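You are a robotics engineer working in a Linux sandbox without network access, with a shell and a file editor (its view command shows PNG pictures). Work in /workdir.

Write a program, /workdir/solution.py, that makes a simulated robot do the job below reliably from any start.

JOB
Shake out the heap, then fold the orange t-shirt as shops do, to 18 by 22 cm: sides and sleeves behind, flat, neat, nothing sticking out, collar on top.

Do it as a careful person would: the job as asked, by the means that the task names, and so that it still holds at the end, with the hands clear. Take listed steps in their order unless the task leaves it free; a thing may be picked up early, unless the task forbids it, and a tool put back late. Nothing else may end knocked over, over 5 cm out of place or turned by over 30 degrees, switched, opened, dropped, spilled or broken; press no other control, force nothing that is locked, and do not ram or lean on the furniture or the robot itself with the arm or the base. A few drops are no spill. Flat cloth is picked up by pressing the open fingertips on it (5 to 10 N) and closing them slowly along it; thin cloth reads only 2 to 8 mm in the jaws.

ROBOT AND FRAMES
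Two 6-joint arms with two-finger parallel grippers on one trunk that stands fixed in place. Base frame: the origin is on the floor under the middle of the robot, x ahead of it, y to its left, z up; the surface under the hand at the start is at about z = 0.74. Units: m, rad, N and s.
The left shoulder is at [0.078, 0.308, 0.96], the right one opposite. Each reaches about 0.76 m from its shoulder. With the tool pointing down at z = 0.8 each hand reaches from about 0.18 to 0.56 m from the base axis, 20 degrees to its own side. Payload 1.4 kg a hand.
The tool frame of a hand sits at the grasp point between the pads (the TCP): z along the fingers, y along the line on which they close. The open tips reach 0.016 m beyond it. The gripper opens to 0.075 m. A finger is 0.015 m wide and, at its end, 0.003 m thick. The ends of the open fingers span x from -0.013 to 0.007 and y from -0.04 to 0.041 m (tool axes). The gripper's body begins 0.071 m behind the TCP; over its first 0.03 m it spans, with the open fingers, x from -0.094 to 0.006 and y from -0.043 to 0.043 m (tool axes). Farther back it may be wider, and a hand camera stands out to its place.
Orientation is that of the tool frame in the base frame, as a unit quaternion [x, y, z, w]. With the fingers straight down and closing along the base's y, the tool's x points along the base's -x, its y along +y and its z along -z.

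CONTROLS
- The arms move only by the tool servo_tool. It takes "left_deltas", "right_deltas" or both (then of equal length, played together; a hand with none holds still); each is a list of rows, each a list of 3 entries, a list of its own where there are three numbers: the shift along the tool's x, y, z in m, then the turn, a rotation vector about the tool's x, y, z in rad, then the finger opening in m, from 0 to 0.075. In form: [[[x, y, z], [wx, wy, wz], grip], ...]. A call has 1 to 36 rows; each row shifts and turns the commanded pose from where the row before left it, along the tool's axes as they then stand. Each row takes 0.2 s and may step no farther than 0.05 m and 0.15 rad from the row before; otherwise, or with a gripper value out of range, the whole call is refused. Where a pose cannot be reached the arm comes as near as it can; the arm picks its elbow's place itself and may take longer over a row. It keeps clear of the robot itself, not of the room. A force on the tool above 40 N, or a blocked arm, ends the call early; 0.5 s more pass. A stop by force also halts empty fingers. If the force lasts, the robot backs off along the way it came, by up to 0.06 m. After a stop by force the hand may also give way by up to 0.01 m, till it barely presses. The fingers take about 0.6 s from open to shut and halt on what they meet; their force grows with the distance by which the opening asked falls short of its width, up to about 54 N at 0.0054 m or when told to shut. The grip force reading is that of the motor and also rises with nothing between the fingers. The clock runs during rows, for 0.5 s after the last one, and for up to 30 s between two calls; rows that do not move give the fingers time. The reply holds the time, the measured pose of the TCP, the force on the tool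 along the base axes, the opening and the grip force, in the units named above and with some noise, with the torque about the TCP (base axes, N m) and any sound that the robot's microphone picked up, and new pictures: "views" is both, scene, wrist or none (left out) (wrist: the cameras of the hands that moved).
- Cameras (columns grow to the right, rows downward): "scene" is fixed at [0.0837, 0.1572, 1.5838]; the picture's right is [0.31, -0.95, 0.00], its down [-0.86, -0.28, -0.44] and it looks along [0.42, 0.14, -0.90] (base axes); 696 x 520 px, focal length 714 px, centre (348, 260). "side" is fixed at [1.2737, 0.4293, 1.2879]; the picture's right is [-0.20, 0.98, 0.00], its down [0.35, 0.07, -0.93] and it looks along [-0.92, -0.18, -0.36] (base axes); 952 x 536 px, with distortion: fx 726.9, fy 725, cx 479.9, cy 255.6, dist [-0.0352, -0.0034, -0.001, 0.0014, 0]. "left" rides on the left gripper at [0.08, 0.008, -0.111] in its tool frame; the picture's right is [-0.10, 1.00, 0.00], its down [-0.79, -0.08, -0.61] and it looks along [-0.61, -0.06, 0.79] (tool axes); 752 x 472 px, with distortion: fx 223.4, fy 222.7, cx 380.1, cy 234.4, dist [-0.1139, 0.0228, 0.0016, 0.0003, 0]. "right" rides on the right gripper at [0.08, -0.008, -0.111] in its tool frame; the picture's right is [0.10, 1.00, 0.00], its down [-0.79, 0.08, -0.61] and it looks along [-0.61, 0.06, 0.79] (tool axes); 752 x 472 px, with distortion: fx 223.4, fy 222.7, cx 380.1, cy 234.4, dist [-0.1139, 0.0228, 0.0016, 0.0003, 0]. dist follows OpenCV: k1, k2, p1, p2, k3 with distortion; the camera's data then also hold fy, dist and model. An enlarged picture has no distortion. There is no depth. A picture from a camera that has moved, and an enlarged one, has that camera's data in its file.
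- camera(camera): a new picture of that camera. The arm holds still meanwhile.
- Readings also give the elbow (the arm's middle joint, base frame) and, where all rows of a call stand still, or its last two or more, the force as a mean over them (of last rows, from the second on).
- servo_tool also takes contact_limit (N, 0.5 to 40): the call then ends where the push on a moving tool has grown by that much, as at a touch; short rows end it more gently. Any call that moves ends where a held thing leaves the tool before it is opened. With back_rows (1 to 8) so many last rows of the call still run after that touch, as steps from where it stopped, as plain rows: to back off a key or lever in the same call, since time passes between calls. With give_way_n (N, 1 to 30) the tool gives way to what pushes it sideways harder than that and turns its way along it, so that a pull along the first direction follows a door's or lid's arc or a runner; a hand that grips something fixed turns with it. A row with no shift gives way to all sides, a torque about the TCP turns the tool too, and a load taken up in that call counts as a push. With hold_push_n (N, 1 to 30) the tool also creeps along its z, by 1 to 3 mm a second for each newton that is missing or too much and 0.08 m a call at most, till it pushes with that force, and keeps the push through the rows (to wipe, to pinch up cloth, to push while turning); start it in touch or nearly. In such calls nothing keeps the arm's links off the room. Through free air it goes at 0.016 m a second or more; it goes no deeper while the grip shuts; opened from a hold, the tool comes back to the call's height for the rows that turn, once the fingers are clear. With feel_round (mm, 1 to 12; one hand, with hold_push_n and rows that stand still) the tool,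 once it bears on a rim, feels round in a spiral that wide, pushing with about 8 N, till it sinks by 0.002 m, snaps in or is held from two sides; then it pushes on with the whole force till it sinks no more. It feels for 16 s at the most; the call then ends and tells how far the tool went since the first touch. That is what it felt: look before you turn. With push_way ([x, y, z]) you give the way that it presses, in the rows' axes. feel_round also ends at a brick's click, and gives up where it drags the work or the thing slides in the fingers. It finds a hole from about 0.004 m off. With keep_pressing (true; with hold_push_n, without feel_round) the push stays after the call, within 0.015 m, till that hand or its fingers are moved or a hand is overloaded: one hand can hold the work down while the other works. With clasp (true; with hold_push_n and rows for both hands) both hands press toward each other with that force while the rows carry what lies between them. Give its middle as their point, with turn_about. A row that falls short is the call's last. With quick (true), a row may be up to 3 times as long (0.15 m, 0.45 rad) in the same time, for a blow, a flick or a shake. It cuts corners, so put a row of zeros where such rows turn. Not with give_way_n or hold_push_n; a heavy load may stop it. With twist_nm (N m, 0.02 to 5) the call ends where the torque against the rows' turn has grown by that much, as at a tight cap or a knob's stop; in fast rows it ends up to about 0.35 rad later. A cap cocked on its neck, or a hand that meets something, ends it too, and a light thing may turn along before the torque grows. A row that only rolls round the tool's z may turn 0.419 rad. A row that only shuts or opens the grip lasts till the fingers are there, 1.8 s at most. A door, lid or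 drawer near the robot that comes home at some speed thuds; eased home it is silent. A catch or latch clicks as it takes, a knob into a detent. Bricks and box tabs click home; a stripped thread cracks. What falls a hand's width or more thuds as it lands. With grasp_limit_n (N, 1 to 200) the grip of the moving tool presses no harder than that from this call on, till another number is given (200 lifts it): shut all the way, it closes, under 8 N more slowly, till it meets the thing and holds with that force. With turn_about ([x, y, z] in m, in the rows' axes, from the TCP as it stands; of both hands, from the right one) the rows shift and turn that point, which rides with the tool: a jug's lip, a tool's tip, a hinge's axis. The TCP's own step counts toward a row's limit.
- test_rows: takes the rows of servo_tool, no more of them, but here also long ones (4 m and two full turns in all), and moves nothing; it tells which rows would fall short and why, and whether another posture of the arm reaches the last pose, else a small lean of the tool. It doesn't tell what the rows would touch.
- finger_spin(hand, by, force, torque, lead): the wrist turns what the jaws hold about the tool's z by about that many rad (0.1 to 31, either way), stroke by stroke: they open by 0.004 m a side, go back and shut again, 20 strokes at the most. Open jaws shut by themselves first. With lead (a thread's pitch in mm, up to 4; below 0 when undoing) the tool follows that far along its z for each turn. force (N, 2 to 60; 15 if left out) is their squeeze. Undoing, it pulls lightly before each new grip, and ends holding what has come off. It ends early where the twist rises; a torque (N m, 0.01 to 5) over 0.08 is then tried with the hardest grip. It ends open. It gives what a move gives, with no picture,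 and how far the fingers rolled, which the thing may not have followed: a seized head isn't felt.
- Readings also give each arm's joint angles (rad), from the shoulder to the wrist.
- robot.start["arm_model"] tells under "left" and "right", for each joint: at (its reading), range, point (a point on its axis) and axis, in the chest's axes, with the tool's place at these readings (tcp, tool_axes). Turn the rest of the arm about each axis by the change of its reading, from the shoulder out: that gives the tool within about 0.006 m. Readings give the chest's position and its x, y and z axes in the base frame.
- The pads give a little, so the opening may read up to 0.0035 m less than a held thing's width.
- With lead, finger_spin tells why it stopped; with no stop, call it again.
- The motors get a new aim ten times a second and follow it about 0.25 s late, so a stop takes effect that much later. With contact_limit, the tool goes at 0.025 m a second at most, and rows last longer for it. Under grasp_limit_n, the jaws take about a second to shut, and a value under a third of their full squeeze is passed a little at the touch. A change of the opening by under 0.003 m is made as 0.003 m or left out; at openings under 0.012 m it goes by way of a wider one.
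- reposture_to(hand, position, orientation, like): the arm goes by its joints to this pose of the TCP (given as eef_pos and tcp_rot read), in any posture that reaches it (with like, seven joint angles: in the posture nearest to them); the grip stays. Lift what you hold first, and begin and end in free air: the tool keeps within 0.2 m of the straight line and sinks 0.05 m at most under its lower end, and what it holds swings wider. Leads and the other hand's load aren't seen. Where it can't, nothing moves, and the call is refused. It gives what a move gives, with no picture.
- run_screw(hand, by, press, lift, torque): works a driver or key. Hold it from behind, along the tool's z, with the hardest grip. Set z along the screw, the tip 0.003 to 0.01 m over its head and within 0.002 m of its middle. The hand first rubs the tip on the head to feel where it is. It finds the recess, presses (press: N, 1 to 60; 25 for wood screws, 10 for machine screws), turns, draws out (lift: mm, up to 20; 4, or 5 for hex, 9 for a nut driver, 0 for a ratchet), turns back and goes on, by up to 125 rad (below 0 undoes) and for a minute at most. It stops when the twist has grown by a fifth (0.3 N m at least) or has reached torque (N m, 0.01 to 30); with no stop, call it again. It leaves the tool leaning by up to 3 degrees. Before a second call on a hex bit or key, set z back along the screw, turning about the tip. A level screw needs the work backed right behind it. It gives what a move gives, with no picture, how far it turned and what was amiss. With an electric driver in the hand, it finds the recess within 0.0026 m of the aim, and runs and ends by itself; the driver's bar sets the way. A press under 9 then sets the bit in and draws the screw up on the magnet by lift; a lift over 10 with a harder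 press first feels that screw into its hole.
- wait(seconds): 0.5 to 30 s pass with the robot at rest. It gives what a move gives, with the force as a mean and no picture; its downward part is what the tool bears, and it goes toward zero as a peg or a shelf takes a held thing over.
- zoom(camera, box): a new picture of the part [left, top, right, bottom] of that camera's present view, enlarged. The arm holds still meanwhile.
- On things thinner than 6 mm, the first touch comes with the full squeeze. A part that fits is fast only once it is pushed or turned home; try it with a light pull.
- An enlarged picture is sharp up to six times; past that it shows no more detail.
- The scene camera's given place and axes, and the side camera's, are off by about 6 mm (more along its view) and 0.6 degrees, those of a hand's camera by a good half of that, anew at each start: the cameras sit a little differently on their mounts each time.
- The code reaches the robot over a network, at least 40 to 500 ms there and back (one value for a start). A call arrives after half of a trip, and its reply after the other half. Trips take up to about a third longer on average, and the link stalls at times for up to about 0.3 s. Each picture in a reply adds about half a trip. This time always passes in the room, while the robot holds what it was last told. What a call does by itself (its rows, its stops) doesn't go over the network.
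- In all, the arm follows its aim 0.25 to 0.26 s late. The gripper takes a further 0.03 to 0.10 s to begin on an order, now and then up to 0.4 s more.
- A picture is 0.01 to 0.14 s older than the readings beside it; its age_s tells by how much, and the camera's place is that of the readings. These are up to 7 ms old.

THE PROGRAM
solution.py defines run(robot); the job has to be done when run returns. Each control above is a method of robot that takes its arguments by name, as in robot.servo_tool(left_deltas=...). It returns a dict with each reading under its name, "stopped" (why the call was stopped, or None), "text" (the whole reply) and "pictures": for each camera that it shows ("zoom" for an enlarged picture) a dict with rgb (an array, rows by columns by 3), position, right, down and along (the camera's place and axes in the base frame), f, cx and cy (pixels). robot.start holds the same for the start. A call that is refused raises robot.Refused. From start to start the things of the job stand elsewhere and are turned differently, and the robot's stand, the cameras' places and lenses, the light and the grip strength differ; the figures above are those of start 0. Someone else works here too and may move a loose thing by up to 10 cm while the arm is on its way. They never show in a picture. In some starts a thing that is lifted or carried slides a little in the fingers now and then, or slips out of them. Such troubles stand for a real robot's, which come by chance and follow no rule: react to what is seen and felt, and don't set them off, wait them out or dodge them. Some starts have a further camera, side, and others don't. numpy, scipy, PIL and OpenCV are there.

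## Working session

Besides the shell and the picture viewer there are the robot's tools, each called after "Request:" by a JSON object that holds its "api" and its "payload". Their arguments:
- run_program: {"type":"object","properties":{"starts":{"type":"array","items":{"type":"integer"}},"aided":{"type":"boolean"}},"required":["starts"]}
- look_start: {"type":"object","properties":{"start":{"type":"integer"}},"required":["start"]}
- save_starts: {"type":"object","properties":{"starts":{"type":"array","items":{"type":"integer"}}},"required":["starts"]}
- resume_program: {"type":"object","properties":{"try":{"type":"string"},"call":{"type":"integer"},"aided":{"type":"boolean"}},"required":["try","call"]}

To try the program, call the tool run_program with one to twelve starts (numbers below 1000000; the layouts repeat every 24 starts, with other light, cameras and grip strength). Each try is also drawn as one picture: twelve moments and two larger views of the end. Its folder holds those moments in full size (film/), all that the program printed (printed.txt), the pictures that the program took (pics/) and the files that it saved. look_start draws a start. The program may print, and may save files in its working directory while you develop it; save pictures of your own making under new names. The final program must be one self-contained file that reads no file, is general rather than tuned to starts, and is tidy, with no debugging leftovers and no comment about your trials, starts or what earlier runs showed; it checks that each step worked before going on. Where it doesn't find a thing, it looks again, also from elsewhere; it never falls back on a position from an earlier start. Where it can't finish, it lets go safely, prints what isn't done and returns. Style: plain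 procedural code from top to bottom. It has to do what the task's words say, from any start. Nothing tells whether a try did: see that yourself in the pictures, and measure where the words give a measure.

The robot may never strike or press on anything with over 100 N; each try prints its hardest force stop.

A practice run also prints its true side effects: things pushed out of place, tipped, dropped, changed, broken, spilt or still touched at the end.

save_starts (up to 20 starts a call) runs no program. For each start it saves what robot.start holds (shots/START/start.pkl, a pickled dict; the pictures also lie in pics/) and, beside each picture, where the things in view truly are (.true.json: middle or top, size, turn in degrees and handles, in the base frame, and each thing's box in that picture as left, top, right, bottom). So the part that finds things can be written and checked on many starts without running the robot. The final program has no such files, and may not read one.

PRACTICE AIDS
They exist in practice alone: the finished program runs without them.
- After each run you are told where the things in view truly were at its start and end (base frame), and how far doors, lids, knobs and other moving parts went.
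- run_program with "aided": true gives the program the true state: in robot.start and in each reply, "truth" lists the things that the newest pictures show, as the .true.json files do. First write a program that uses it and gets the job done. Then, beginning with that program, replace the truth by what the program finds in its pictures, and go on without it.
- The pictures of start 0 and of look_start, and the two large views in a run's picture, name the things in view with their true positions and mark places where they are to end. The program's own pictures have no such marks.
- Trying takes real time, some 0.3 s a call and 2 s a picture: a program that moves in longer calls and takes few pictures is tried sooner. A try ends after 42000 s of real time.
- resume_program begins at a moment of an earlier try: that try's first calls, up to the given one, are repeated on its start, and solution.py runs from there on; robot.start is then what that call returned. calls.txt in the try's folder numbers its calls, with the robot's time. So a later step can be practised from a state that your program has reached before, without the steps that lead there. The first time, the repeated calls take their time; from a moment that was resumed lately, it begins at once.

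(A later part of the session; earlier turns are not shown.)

View /workdir/view/a.png

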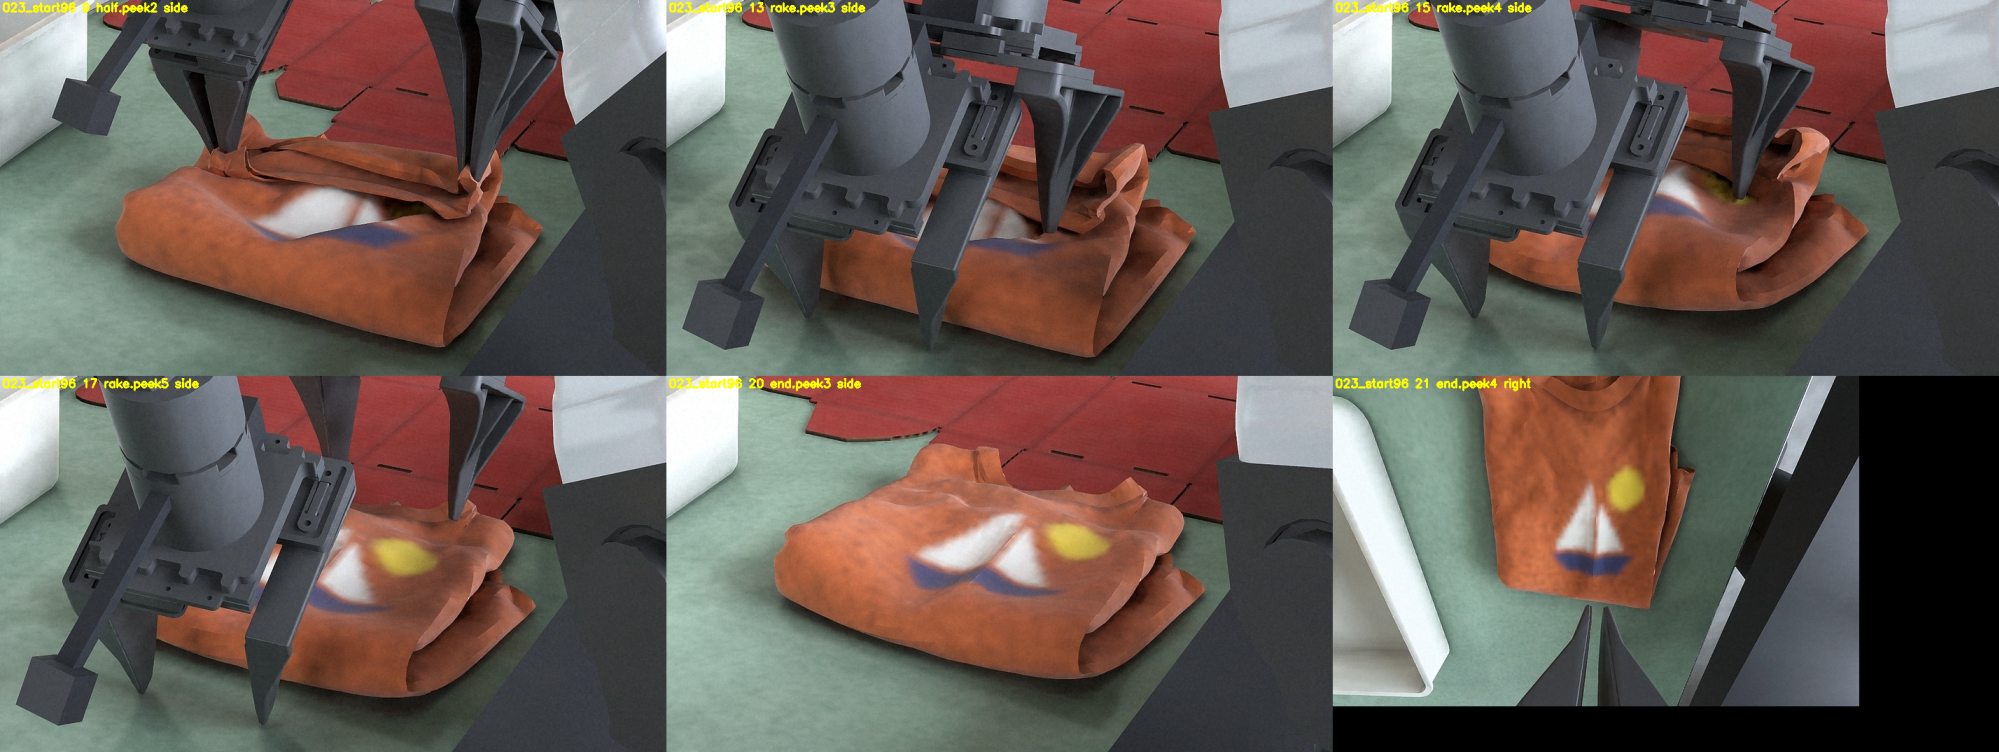

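```bash
cd /workdir/dev; wc -l *.py; cat core.py
```

```text
    10 c1.py
     9 c2.py
    72 c3.py
    14 c4.py
    25 c5.py
    22 calib0.py
    16 cl.py
    17 col.py
   382 core.py
   377 core14.py
   381 core15.py
   381 core16.py
   382 core17.py
   350 core5.py
    52 devlog.py
   141 exp10.py
    69 exp2.py
    28 exp3.py
    36 exp4.py
   289 exp5.py
   292 exp6.py
    23 exp7.py
    34 exp8a.py
    56 exp9.py
   246 hands.py
   210 hands14.py
   229 hands15.py
   239 hands16.py
   246 hands17.py
   205 hands6.py
    20 hi.py
    11 hp.py
   498 job.py
   425 job14.py
   403 job15.py
   466 job16.py
   498 job17.py
    23 kin.py
    65 lib0.py
    89 mock.py
    21 mockr.py
    22 pr.py
    12 raw.py
    11 sn.py
    29 snaps.py
    28 t1.py
    16 t10.py
    13 t11.py
     7 t2.py
    19 t3.py
     6 t4.py
    14 t5.py
    18 t6.py
    26 t7.py
    10 t8.py
    13 t9.py
    36 vis.py
  7632 total
"""Shakes out a heaped t-shirt and folds it as shops do. Lengths are in m, in the base frame."""
from itertools import product

import cv2
import numpy as np
from scipy.ndimage import distance_transform_edt
from scipy.spatial.distance import cdist
from scipy.spatial.transform import Rotation

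HANDS = ("left", "right")
ARM_BASE = {"left": np.array([0.06, 0.3]), "right": np.array([0.06, -0.3])}
TABLE = 0.74
FINGERTIP = 0.016
UP = np.array([0.0, 0.0, 1.0])

CELL = 0.002
GRID_ORIGIN = np.array([0.04, -0.40])
GRID_SHAPE = (400, 660)
GRID = GRID_ORIGIN + CELL * np.stack(np.indices(GRID_SHAPE), -1)

aim = {}      # hand -> the commanded position, orientation and opening
reading = {}  # the newest readings
droop = {}    # hand -> how far it truly is turned from its reading, in the wrist's axes
shift = {}    # hand -> how far it truly is from its reading, near the table
cast = {}     # camera -> the table's tint in its pictures
table = {}    # the map of the table's speckle, and where the table is free


class Setback(Exception):
    """A step did not work; the shirt has to be looked at and taken up anew."""


def unit(vector):
    return vector / np.linalg.norm(vector)


def direction(angle):
    return np.array([np.cos(angle), np.sin(angle)])


def angle_of(vector):
    return np.arctan2(vector[1], vector[0])


def turn(vector):
    return Rotation.from_rotvec(vector).as_matrix()


def at(xy, z):
    return np.array([xy[0], xy[1], z])


# ---------------------------------------------------------------- arms

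def facing(heading, tilt=0.0):
    """Fingers down, closing across the heading, their tips tilted toward it."""
    return Rotation.from_euler("ZY", [heading, np.pi - tilt]).as_matrix()


def wrist_angles(hand, position, orientation):
    """The tool's pitch in the arm's plane, its lean out of that plane, and its roll."""
    x, y, z = orientation.T
    out = at(unit((position - 0.166 * z - 0.044 * x)[:2] - ARM_BASE[hand]), 0)
    pitch = np.arctan2(z @ out, -z[2])
    back = -out * np.cos(pitch) - UP * np.sin(pitch)
    return np.array([pitch, np.arcsin(z @ np.cross(UP, out)), np.arctan2(-back @ y, back @ x)])


def tool_axes(hand, position, pitch, lean, roll):
    """The orientation that these wrist angles give at this position."""
    span = position[:2] - ARM_BASE[hand]
    aside = 0.166 * np.sin(lean) + 0.044 * np.sin(roll) * np.cos(lean)
    azimuth = angle_of(span) - np.arcsin(np.clip(aside / np.linalg.norm(span), -1, 1))
    return Rotation.from_euler("ZY", [azimuth, np.pi - pitch]).as_matrix() @ \
        Rotation.from_euler("XZ", [-lean, roll]).as_matrix()


def reach_margin(hand, position, pitch, lean, roll):
    """Above zero where the arm reaches the pose; the pitch may be an array."""
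    aside = 0.166 * np.sin(lean) + 0.044 * np.sin(roll) * np.cos(lean)
    along = 0.074 + 0.166 * np.cos(lean) - 0.044 * np.sin(roll) * np.sin(lean)
    back = 0.044 * np.cos(roll)
    radius = np.sqrt(max(np.sum((position[:2] - ARM_BASE[hand]) ** 2) - aside ** 2, 0))
    out = radius - along * np.sin(pitch) + back * np.cos(pitch) - 0.02
    up = position[2] + along * np.cos(pitch) + back * np.sin(pitch) - 0.96
    stretch = np.hypot(out, up)
    upper, fore, d = 0.264, 0.2522, np.clip(stretch, 0.02, 0.516)
    shoulder = np.arctan2(out, up) - np.arccos((upper ** 2 + d ** 2 - fore ** 2) / (2 * upper * d))
    elbow = np.pi + 0.24 - np.arccos((upper ** 2 + fore ** 2 - d ** 2) / (2 * upper * fore))
    wrist = np.pi - pitch - shoulder - elbow
    return np.min([(0.504 - stretch) * 10, 1.49 - abs(wrist), 3.0 - elbow, 2.0 - shoulder, shoulder + 1.45], 0)


def reachable(hand, position, angles):
    """These wrist angles, with the pitch changed as little as the arm needs to get there."""
    pitches = angles[0] + np.array(sorted(np.arange(-95, 96) * 0.02, key=abs))
    margins = reach_margin(hand, position, pitches, *angles[1:])
    return np.array([pitches[np.argmax(np.minimum(margins, 0))], angles[1], np.clip(angles[2], -2.0, 2.0)])


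def path_to(hand, start, goal, fractions):
    """Reachable poses along the straight line from one aim to the next."""
    first = wrist_angles(hand, *start[:2])
    last = reachable(hand, goal[0], wrist_angles(hand, *goal[:2]))
    poses = []
    for f in fractions:
        position = start[0] + f * (goal[0] - start[0])
        angles = reachable(hand, position, first + f * (last - first))
        poses.append((position, tool_axes(hand, position, *angles), start[2] + f * (goal[2] - start[2])))
    return poses


def rows_through(poses):
    """The rows of servo_tool that lead through these poses."""
    return [[(a[1].T @ (b[0] - a[0])).tolist(), Rotation.from_matrix(a[1].T @ b[1]).as_rotvec().tolist(),
             float(np.clip(b[2], 0, 0.075))] for a, b in zip(poses, poses[1:])]


def to(position=None, orientation=None, opening=None):
    """A hand's next aim; what is left out stays."""
    return None if position is None else np.array(position, float), orientation, opening


def take_readings(reply):
    reading.update({key: value for key, value in reply.items() if key != "pictures"})


def measured(hand):
    return np.array(reading[hand + "_eef_pos"]), Rotation.from_quat(reading[hand + "_tcp_rot"]).as_matrix()


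def move(robot, *waypoints, step=0.048, views="none", lag=0.04, **options):
    """Moves through waypoints, each {hand: to(...)}, and gives the last reply's pictures."""
    hands = [hand for hand in HANDS if any(hand in waypoint for waypoint in waypoints)]
    poses = {hand: [aim[hand]] for hand in hands}
    widest_turn = 0.44 if options.get("quick") else 0.147
    for waypoint in waypoints:
        starts = {hand: poses[hand][-1] for hand in hands}
        goals = {hand: [old if new is None else new for old, new in zip(starts[hand], waypoint.get(hand, to()))]
                 for hand in hands}
        count = max(1, *(int(np.linalg.norm(goals[h][0] - starts[h][0]) / step + 0.99) for h in hands))
        for _ in range(8):
            legs = {h: path_to(h, starts[h], goals[h], np.arange(1, count + 1) / count) for h in hands}
            widest = max(np.linalg.norm(row[1]) for h in hands for row in rows_through([starts[h]] + legs[h]))
            if widest < widest_turn:
                break
            count = int(count * min(widest / widest_turn, 4) + 1)
        for hand in hands:
            poses[hand] += legs[hand]
    rows = {hand: rows_through(poses[hand]) for hand in hands}
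    total = len(rows[hands[0]])
    for first in range(0, total, 36):
        last = min(first + 36, total)
        reply = robot.servo_tool(views=views if last == total else "none", **options,
                                 **{hand + "_deltas": rows[hand][first:last] for hand in hands})
        take_readings(reply)
        aim.update({hand: poses[hand][last] for hand in hands})
        astray = max(np.linalg.norm(measured(hand)[0] - aim[hand][0]) for hand in hands)
        if reply["stopped"] or astray > lag:
            aim.update({hand: measured(hand) + aim[hand][2:] for hand in hands})
            raise Setback(reply["stopped"] or "a hand fell short of its aim")
    return reply["pictures"]


# ---------------------------------------------------------------- pictures

def project(view, points):
    """The pixels at which a view shows these points; far outside it for points that it can't show."""
    local = (points - view["position"]).astype(np.float32) @ view["axes"].astype(np.float32)
    depth = np.maximum(local[..., 2], 1e-3)
    x, y = local[..., 0] / depth, local[..., 1] / depth
    r2 = np.minimum(x * x + y * y, 6)
    k1, k2, p1, p2, k3 = map(float, view.get("dist", np.zeros(5)))
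    radial = 1 + r2 * (k1 + r2 * (k2 + r2 * k3))
    u = view["cx"] + view["f"] * (x * radial + 2 * p1 * x * y + p2 * (r2 + 2 * x * x))
    v = view["cy"] + view.get("fy", view["f"]) * (y * radial + p1 * (r2 + 2 * y * y) + 2 * p2 * x * y)
    return np.stack([np.where(r2 < 6, u, -1e3), v], -1) - 0.5


def place_view(view, error):
    """Puts a view's camera where it truly is: turned about its pivot and shifted by the six errors."""
    rotation = turn(error[:3])
    view["error"] = error
    view["axes"] = rotation @ view["read_axes"]
    view["position"] = view["pivot"] + rotation @ (view["read_position"] - view["pivot"]) + error[3:]


def tints_of(image):
    """How magenta and how warm each pixel is, and the logarithm of its brightness."""
    red, green, blue = cv2.split(np.log(image.astype(np.float32) + 3))
    return cv2.merge([red + blue - 2 * green, red - blue]), np.maximum(red, green)


def table_tint(camera, image):
    """The tint that the green table has in this camera."""
    tints, light = tints_of(cv2.blur(image, (4, 4))[::6, ::6])
    tints = tints[light > 3.8]
    if camera not in cast:
        cast[camera] = np.median(tints[tints[:, 0] < np.percentile(tints[:, 0], 25)], 0)
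    for _ in range(3):
        alike = tints[np.linalg.norm(tints - cast[camera], axis=1) < 0.12]
        if len(alike) > 800:
            cast[camera] = np.median(alike, 0)
    return cast[camera]


def new_view(camera, picture):
    """A picture with its camera's place as far as it is known so far."""
    view = dict(picture, camera=camera, table_tint=table_tint(camera, picture["rgb"]),
                read_position=np.array(picture["position"]),
                read_axes=np.array([picture[key] for key in ("right", "down", "along")]).T)
    if camera in HANDS:
        view["pivot"], orientation = measured(camera)
        view["wrist"] = wrist_axes(camera, view["pivot"], orientation)
        view["doubt"] = np.array([0.06] * 3 + [0.005] * 3)
        place_view(view, np.r_[view["wrist"] @ droop[camera], 0, 0, 0])
    else:
        view["pivot"] = view["read_position"]
        view["doubt"] = np.array([0.01] * 3 + [0.007] * 3)
        place_view(view, table.get("scene_error", np.zeros(6)))
    return view


def wrist_axes(hand, position, orientation):
    """The tool's axes without its roll."""
    return orientation @ turn([0, 0, -wrist_angles(hand, position, orientation)[2]])


def from_above(view, height=0.0):
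    """The view's picture laid on the grid, for things of this height."""
    coarse = GRID[1::4, 1::4] + CELL / 2
    pixels = project(view, np.dstack([coarse, np.full(coarse.shape[:2], TABLE + height)]))
    pixels = cv2.resize(pixels.astype(np.float32), GRID_SHAPE[::-1])
    return cv2.remap(view["rgb"], pixels, None, cv2.INTER_LINEAR)


def disc(radius):
    return cv2.getStructuringElement(cv2.MORPH_ELLIPSE, (2 * round(radius / CELL) + 1,) * 2)


def shaped(mask, operation, radius):
    return cv2.morphologyEx(mask.astype(np.uint8), operation, disc(radius)) > 0


def colours(view, height=0.0):
    """Masks, on the grid, of the bare table and of the orange cloth."""
    tints, light = tints_of(cv2.GaussianBlur(from_above(view, height), (0, 0), 0.7))
    magenta, warmth = cv2.split(tints - view["table_tint"])
    bare = (abs(magenta) < 0.15) & (abs(warmth) < 0.3) & (light > 3.3)
    return bare, (warmth > 0.55) & (magenta > 0.05) & (magenta < np.minimum(0.82 * warmth, 0.85)) & (light > 3.3)


def speckle(view):
    """The table's fine texture in this view, and how much each cell of it is worth."""
    image = from_above(view)
    bare = shaped(shaped(colours(view)[0], cv2.MORPH_CLOSE, 0.002), cv2.MORPH_ERODE, 0.006).astype(np.float32)
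    light = np.log(image.sum(2, dtype=np.float32) + 10)
    ground = cv2.GaussianBlur(light * bare, (0, 0), 3) / (cv2.GaussianBlur(bare, (0, 0), 3) + 1e-6)
    texture = np.clip(cv2.GaussianBlur(light, (0, 0), 0.8) - ground, -0.03, 0.03) * bare
    height = view["position"][2] - TABLE
    pixel = (np.sum((GRID - view["position"][:2]) ** 2, -1) + height ** 2) / height / view["f"]
    return texture, (bare * (pixel < 0.006) / (1 + (pixel / CELL) ** 4)).astype(np.float32)


def matches(first, second, search):
    """Pairs of points at which two speckle maps show the same spot of the table."""
    half, reach = 14, round(search / CELL)
    cover = [cv2.blur((worth > 0).astype(np.float32), (2 * half + 1,) * 2) for _, worth in (first, second)]
    edge, pairs = half + reach, []
    spots = np.argwhere(((cover[0] > 0.9) & (cover[1] > 0.7))[edge:-edge:14, edge:-edge:14]) * 14 + edge
    for i, j in spots[::len(spots) // 120 + 1]:
        score = cv2.matchTemplate(second[0][i - edge:i + edge + 1, j - edge:j + edge + 1],
                                  first[0][i - half:i + half + 1, j - half:j + half + 1], cv2.TM_CCOEFF_NORMED)
        _, best, _, (b, a) = cv2.minMaxLoc(score)
        if best > 0.28 + 3 * search and 0 < a < 2 * reach and 0 < b < 2 * reach:
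            before, after = score[[a - 1, a], [b, b - 1]], score[[a + 1, a], [b, b + 1]]
            peak = (after - before) / (2 * (2 * best - before - after) + 1e-9)
            pairs.append([GRID[i, j], GRID[i, j] + CELL * (peak + (a - reach, b - reach))])
    return np.array(pairs).reshape(-1, 2, 2)


def on_table(view, rays):
    """Where rays of a view meet the table, and how these points move with its six errors."""
    rays = rays @ view["axes"].T
    points = view["position"] + rays * (TABLE - view["position"][2]) / rays[:, 2:]
    arms = points - view["pivot"] - view["error"][3:]
    motion = np.stack([np.cross(axis, arms) for axis in np.eye(3)] + [arms * 0 + axis for axis in np.eye(3)], -1)
    return points[:, :2], motion[:, :2] - (rays[:, :2] / rays[:, 2:])[..., None] * motion[:, 2:]


def rays_to(view, points):
    return (np.c_[points, np.full(len(points), TABLE)] - view["position"]) @ view["axes"]


def align(views, search):
    """Corrects the cameras' places so that the table's speckle agrees with the map, or else among the views."""
    maps = [speckle(view) for view in views]
    if "texture" in table:
        known = (table["texture"] / (table["worth"] + 1e-6), table["worth"])
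        links = [(a, None, matches(maps[a], known, search)) for a in range(len(views))]
    else:
        links = [(a, b, matches(maps[a], maps[b], search)) for a in range(len(views)) for b in range(a)]
    links = [(a, b, rays_to(views[a], pairs[:, 0]), pairs[:, 1] if b is None else rays_to(views[b], pairs[:, 1]))
             for a, b, pairs in links if len(pairs) > 4]
    prior = np.concatenate([view["doubt"] for view in views]) ** -2.0
    for tolerance in np.geomspace(search / 2, 0.001, 8):
        normal, gradient = np.diag(prior), prior * np.concatenate([view["error"] for view in views])
        agreed = np.zeros(len(views))
        for a, b, rays, other in links:
            slope = np.zeros((len(rays), 2, len(views), 6))
            points, slope[:, :, a] = on_table(views[a], rays)
            if b is not None:
                other, motion = on_table(views[b], other)
                slope[:, :, b] = -motion
            gaps = points - other
            trust = 1 / (1 + np.sum(gaps ** 2, 1) / tolerance ** 2)
            agreed[[a, a if b is None else b]] += np.sum(trust > 0.3)
            slope = slope.reshape(gaps.size, -1)
            weighted = slope.T * np.repeat(trust, 2) / 0.002 ** 2
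            normal, gradient = normal + weighted @ slope, gradient + weighted @ gaps.ravel()
        for view, change in zip(views, np.linalg.solve(normal, gradient).reshape(-1, 6)):
            place_view(view, view["error"] - change)
    for view, count in zip(views, agreed):
        view["agreed"] = count


def remember(view):
    """Adds an aligned view to the map of the table and to what is known of its camera."""
    texture, worth = speckle(view)
    table["texture"] = table.get("texture", 0) + texture * worth
    table["worth"] = table.get("worth", 0) + worth
    if view["camera"] in HANDS:
        droop[view["camera"]] = view["wrist"].T @ view["error"][:3]
    else:
        table["scene_error"] = view["error"]


def views_of(pictures):
    """The pictures of a reply, each with its camera's true place."""
    views = []
    for camera, picture in pictures.items():
        view = new_view(camera, picture)
        if camera in HANDS:
            guess = view["error"]
            align([view], 0.02)
            if view["agreed"] >= 8:
                remember(view)
            else:
                place_view(view, guess)
        views.append(view)
    return views


def shirt_mask(views, height=0.003):
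    """The shirt's outline from above: what some view shows orange and none shows bare, its print filled in."""
    seen = [colours(view, height) for view in views]
    bare = np.any([shaped(masks[0], cv2.MORPH_OPEN, 0.002) for masks in seen], 0)
    cloth = np.any([masks[1] for masks in seen], 0) & ~bare & table["top"]
    outlines = cv2.findContours(shaped(cloth, cv2.MORPH_OPEN, 0.002).astype(np.uint8), cv2.RETR_EXTERNAL,
                                cv2.CHAIN_APPROX_SIMPLE)[0]
    mask = np.zeros(GRID_SHAPE, np.uint8)
    if outlines:
        cv2.drawContours(mask, [max(outlines, key=cv2.contourArea)], 0, 1, -1)
    return (mask > 0) & ~bare


def chart_table(views):
    """Aligns the first views with each other and notes where the table is."""
    for search in (0.05, 0.014, 0.008):
        align(views, search)
    for view in views:
        remember(view)
    hull = cv2.convexHull(cv2.findNonZero((table["worth"] > 0.05).astype(np.uint8)))
    table["top"] = shaped(cv2.fillConvexPoly(np.zeros(GRID_SHAPE, np.uint8), hull, 1), cv2.MORPH_DILATE, 0.02)


def chart_room(views, mask):
    """Notes where no other thing stands; the parts that the arms may hide stay as the first views showed them."""
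    bare = shaped(np.any([colours(view)[0] for view in views], 0), cv2.MORPH_OPEN, 0.01)
    free = shaped(bare | shaped(mask, cv2.MORPH_DILATE, 0.02), cv2.MORPH_CLOSE, 0.03)
    free = table["free"] = np.where((GRID[..., 0] > 0.4) & (GRID[..., 1] > -0.08), free, table.get("free", free))
    table["room"] = CELL * (distance_transform_edt(free) - distance_transform_edt(~free))
```

```bash
cd /workdir/dev; cat hands.py
```

```text
# ---------------------------------------------------------------- handling cloth

HULL = np.array([[x, y, z] for x in (-0.094, -0.045, 0.006) for y in (-0.055, 0, 0.055) for z in (-0.075, -0.12)] +
                [[0.1, y, z] for y in (-0.025, 0.025) for z in (-0.1, -0.13)] + [[0, -0.04, -0.2], [0, 0.04, -0.2]])
BEAM = np.array([0.172, 0.47, 0.89])
BRISK = {"quick": True, "step": 0.08}
SQUEEZE = {"grasp_limit_n": 45}


def wrapped(angle):
    return (angle + np.pi) % (2 * np.pi) - np.pi


def cells(points):
    """The grid's indices of these points."""
    indices = np.clip(np.round((points[..., :2] - GRID_ORIGIN) / CELL), 0, np.array(GRID_SHAPE) - 1).astype(int)
    return indices[..., 0], indices[..., 1]


def headed(hand, position, heading, opening=None, tilt=0.0):
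    """An aim with the fingers down and as near to this heading as the wrist turns."""
    radial = angle_of(np.asarray(position[:2]) - ARM_BASE[hand])
    return to(position, facing(radial + np.clip(wrapped(heading - radial), -1.85, 1.85), tilt), opening)


def tilt_of(orientation):
    return np.arcsin(-orientation[2, 0])


def ways_to_stand(hand, spot, closing, heading, tilt):
    """The best orientations in which the fingertips reach a spot on the table, clear of the robot's beam and of
    other things, closing as nearly as they can along a direction, near to a heading and a tilt; with their costs."""
    changes, sides, tilts = np.meshgrid(np.arange(-1.5, 1.51, 0.125), (-1, 1), np.arange(-0.52, 0.62, 0.08))
    headings = angle_of(closing) + sides * np.pi / 2 + changes
    costs = (3 * abs(changes) + abs(tilts - tilt) + 0.4 * abs(wrapped(headings - heading))).ravel()
    orientations = Rotation.from_euler("ZY", np.c_[headings.ravel(), np.pi - tilts.ravel()]).as_matrix()
    positions = at(spot, TABLE) - FINGERTIP * orientations[:, :, 2]
    hulls = positions[:, None] + HULL @ orientations.transpose(0, 2, 1)
    touching = (table["room"][cells(hulls)] < 0.03) & (hulls[..., 0] > 0.4) & (hulls[..., 2] < TABLE + 0.1)
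    clear = ~np.any(touching | np.all(hulls < BEAM, 2), 1)
    ways = []
    for k in sorted(np.flatnonzero(clear), key=costs.__getitem__):
        wrist = wrist_angles(hand, positions[k], orientations[k])
        if abs(wrist[2]) < 1.9 and all(reach_margin(hand, positions[k] + UP * dz, *wrist) > 0 for dz in (-0.02, 0.03)):
            ways.append((costs[k], orientations[k], hulls[k]))
            if len(ways) == 60:
                break
    return ways


def stances_for(wishes):
    """An orientation for each hand's wish (spot, closing, heading, tilt), such that the hands keep apart."""
    ways = [ways_to_stand(hand, *wishes[hand]) if hand in wishes else
            [(0, aim[hand][1], aim[hand][0] + HULL @ aim[hand][1].T)] for hand in HANDS]
    for left, right in sorted(product(*ways), key=lambda both: both[0][0] + both[1][0]):
        leaning_apart = min(tilt_of(left[1]), tilt_of(right[1])) > 0.5
        if cdist(left[2], right[2]).min() > (0.015 if leaning_apart else 0.05):
            return {hand: way[1] for hand, way in zip(HANDS, (left, right)) if hand in wishes}
    raise Setback("the hands can't reach the cloth")


def tips_at(hand, spot, height, orientation, opening=None):
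    """The aim that truly brings the fingertips this high over a spot."""
    position = at(spot, TABLE + height) - FINGERTIP * orientation[:, 2] - shift[hand]
    return to(position, turn(-wrist_axes(hand, position, orientation) @ droop[hand]) @ orientation, opening)


def above(hand, height):
    return to(aim[hand][0] + UP * height)


def hover(robot, spots, stances, opening):
    """Brings the hands just over their spots and gives what each one's camera sees from there."""
    shift.update({hand: np.zeros(3) for hand in spots})
    ways = [{hand: tips_at(hand, spots[hand], height, stances[hand], opening) for hand in spots}
            for height in (0.135, 0.085, 0.06, 0.055)]
    views = {view["camera"]: view for view in views_of(move(robot, *ways, views="wrist", **BRISK))}
    for hand in spots:
        shift[hand] = views[hand]["error"][3:] + (measured(hand)[0] - aim[hand][0]) * [0.5, 0.5, 0]
    return views


def press_and_close(robot, spots, stances):
    """Presses the open fingertips on their spots and closes them; an arm is softer the farther it reaches."""
    depths = {hand: 0.007 + 0.045 * np.sum((spots[hand] - ARM_BASE[hand]) ** 2) for hand in spots}
    ways = [{hand: tips_at(hand, spots[hand], height - share * depths[hand], stances[hand]) for hand in spots}
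            for height, share in ((0.033, 0), (0.018, 0), (0.008, 0), (0.005, 0.5), (0.001, 1), (0, 1))]
    shut = {hand: to(opening=0.0) for hand in spots}
    try:
        move(robot, *ways, shut, lag=0.05, **SQUEEZE)
    except Setback:  # stopped by the force of the table: the fingers are down already
        move(robot, shut, **SQUEEZE)


def farthest(mask, way, near=None, within=0.0):
    """The point of a mask that lies farthest in a direction, of those near a point if one is given."""
    points = GRID[mask]
    if near is not None:
        points = points[np.linalg.norm(points - near, axis=1) < within]
    if len(points) < 30:
        raise Setback("no cloth is where it was expected")
    return points[np.argpartition(points @ way, -5)[-5:]].mean(0)


def tip_of(mask, way):
    """The outline's farthest corner in a direction, and the way that it points."""
    points, tip = GRID[mask], None
    for _ in range(2):
        tip = farthest(mask, way, tip, 0.05)
        outward = unit(tip - points[np.linalg.norm(points - tip, axis=1) < 0.045].mean(0))
        way = unit(way + outward)
    return tip, unit(way + outward)


def corner_near(mask, point, outward):
    return farthest(mask, outward, point, 0.045)


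def end_near(mask, point, outward):
    return farthest(mask, outward, point, 0.16)


def edge_near(mask, point, outward):
    """Where the line through a point leaves the outline."""
    ahead, aside = ((GRID[mask] - point) @ np.array([outward, outward[::-1] * (-1, 1)]).T).T
    ahead = ahead[(abs(aside) < 0.005) & (abs(ahead) < 0.045)]
    if len(ahead) < 10:
        raise Setback("no cloth is where it was expected")
    return point + outward * np.sort(ahead)[-3]


def grip(point, outward, heading, find=corner_near, inward=None, aside=0.0, tilt=0.0):
    """Where to pinch: beside a point of the outline that is looked for again from near, closing along inward."""
    return {"point": point, "outward": outward, "heading": heading, "find": find, "aside": aside, "tilt": tilt,
            "inward": -outward if inward is None else inward}


def holds_cloth(hand):
    return aim[hand][2] == 0 and reading[hand + "_width"] > 0.0006


def check_hold(hands):
    for hand in hands:
        if not holds_cloth(hand):
            raise Setback("the %s hand holds no cloth" % hand)


def plan_pinch(grips, inset):
    """The spots this far inside the cloth's edge, and the hands' stances over them."""
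    spots = {hand: g["point"] + g["aside"] + g["inward"] * inset for hand, g in grips.items()}
    return spots, stances_for({hand: (spots[hand], g["inward"], g["heading"], g["tilt"]) for hand, g in grips.items()})


def pinch(robot, grips, bite=0.028, overhang=0.009):
    """Pinches up all layers of the cloth's edge, the outer finger overhanging it; gives the points under the inner
    fingers, with the hands' orientations."""
    held = {}
    for _ in range(4):
        gap, moved = bite + overhang, 0
        views = hover(robot, *plan_pinch(grips, bite - gap / 2), gap)
        for hand, g in grips.items():
            found = g["find"](shirt_mask([views[hand]]), g["point"], g["outward"])
            note('  pinch', hand, g['point'], 'moved', (found - g['point']) * 1000, 'agreed', views[hand]['agreed'], 'shift', shift[hand] * 1000)
            g["point"], moved = found, max(moved, np.linalg.norm(found - g["point"]))
        snap(list(views.values()), None, [g['point'] for g in grips.values()], '.pinch')
        if moved > 0.035:
            continue
        spots, stances = plan_pinch(grips, bite - gap / 2)
        for hand, g in grips.items():
            closing = stances[hand][:2, 1]
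            held[hand] = spots[hand] + np.sign(closing @ g["inward"]) * closing * gap / 2, stances[hand]
        press_and_close(robot, spots, stances)
        for h in grips: note('  closed', h, 'bite', bite, overhang, 'head', round(np.degrees(wrapped(angle_of(stances[h][:2, 1]) - np.pi / 2))), 'tilt', round(np.arccos(-stances[h][2, 2]), 2), 'off', round(np.degrees(np.arccos(min(1, abs(stances[h][:2, 1] @ grips[h]['inward']))))), 'lag', (measured(h)[0] - aim[h][0]) * 1000, reading[h + '_ft_force'][2], 'w', reading[h + '_width'], reading[h + '_finger_force'])  #dev
        grips = {hand: g for hand, g in grips.items() if not holds_cloth(hand)}
        if not grips:
            return held
        move(robot, {hand: above(hand, 0.06) for hand in grips})
        bite, overhang = bite + 0.008, overhang - 0.003
    raise Setback("the fingers catch no cloth")


def shake(robot, hands):
    """Flaps the hanging cloth to and fro."""
    rest = {hand: aim[hand][0] for hand in hands}
    note('  shake', DEV['stage'], told())
    for kind in P['shake']:  #dev
        swings = {'f': (1, -1, 1, -1, 1, -1, 0), 's': (1, 1, -1, -1, 1, 1, -1, -1, 0)}[kind]
        move(robot, *({hand: to(rest[hand] + (0.07 * swing, 0, 0)) for hand in hands} for swing in swings), step=0.145, quick=True)
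        note('  shook', kind, told())
    move(robot, *[{hand: to() for hand in hands}] * 2)
    note('  settled', told())
    check_hold(hands)


def drawn_back(hand, height):
    """The hand's aim, drawn back along its fingers till it is at least this high."""
    position, orientation, _ = aim[hand]
    return to(position - orientation[:, 2] * max(height - position[2], 0) / max(-orientation[2, 2], 0.7))


def let_go(robot, hands):
    move(robot, {hand: to(opening=0.04) for hand in hands},
         {hand: drawn_back(hand, aim[hand][0][2] + 0.06) for hand in hands}, lag=0.06)


def brush_off(robot, ways):
    """Lets go close over the table, and strokes the pinched edges flat in these directions."""
    move(robot, {hand: to(opening=0.016) for hand in ways},
         {hand: to(aim[hand][0] + at(0.02 * way, 0.004), None, 0.04) for hand, way in ways.items()},
         {hand: to(aim[hand][0] + at(0.03 * way, 0.05)) for hand, way in ways.items()}, lag=0.06)


def span():
    return np.linalg.norm(measured("left")[0] - measured("right")[0])


def stretch(robot):
    """Draws the hands apart till the cloth between them is just taut, and gives their distance."""
    while True:
        check_hold(HANDS)
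        apart = aim["left"][0] - aim["right"][0]
        note('  stretch', np.linalg.norm(apart), span())
        if np.linalg.norm(apart) - span() > 0.0105 or span() > 0.53:
            return span()
        step = 0.016 * unit(apart)
        move(robot, {"left": to(aim["left"][0] + step), "right": to(aim["right"][0] - step)})


def carry_over(robot, held, targets, landing=0.012, arch=0.3):
    """Carries pinched edges over in an arc, and brushes them flat in letting go."""
    arrivals = stances_for({hand: (targets[hand], axes[:2, 1], angle_of(axes[:2, 1]) - np.pi / 2, tilt_of(axes))
                            for hand, (_, axes) in held.items()})
    ways = []
    for angle in np.linspace(0.7, np.pi, 6):
        ways.append({})
        for hand, (start, orientation) in held.items():
            spot = start + (targets[hand] - start) * (1 - np.cos(angle)) / 2
            rise = (0.012 + arch * np.linalg.norm(targets[hand] - start)) * np.sin(angle)
            ways[-1][hand] = tips_at(hand, spot, landing * (0.5 + angle / 2 / np.pi) + rise,
                                     orientation if angle < 1.5 else arrivals[hand])
    snap(views_of(move(robot, *ways, step=0.035, views="both")), None, list(targets.values()), '.over')  #dev= move(robot, *ways, step=0.035)
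    note('  over', [(h, measured(h)[0], (measured(h)[0] - aim[h][0]) * 1000, reading[h + '_width']) for h in held])
    check_hold(held)
    brush_off(robot, {hand: unit(targets[hand] - held[hand][0]) for hand in held})
```

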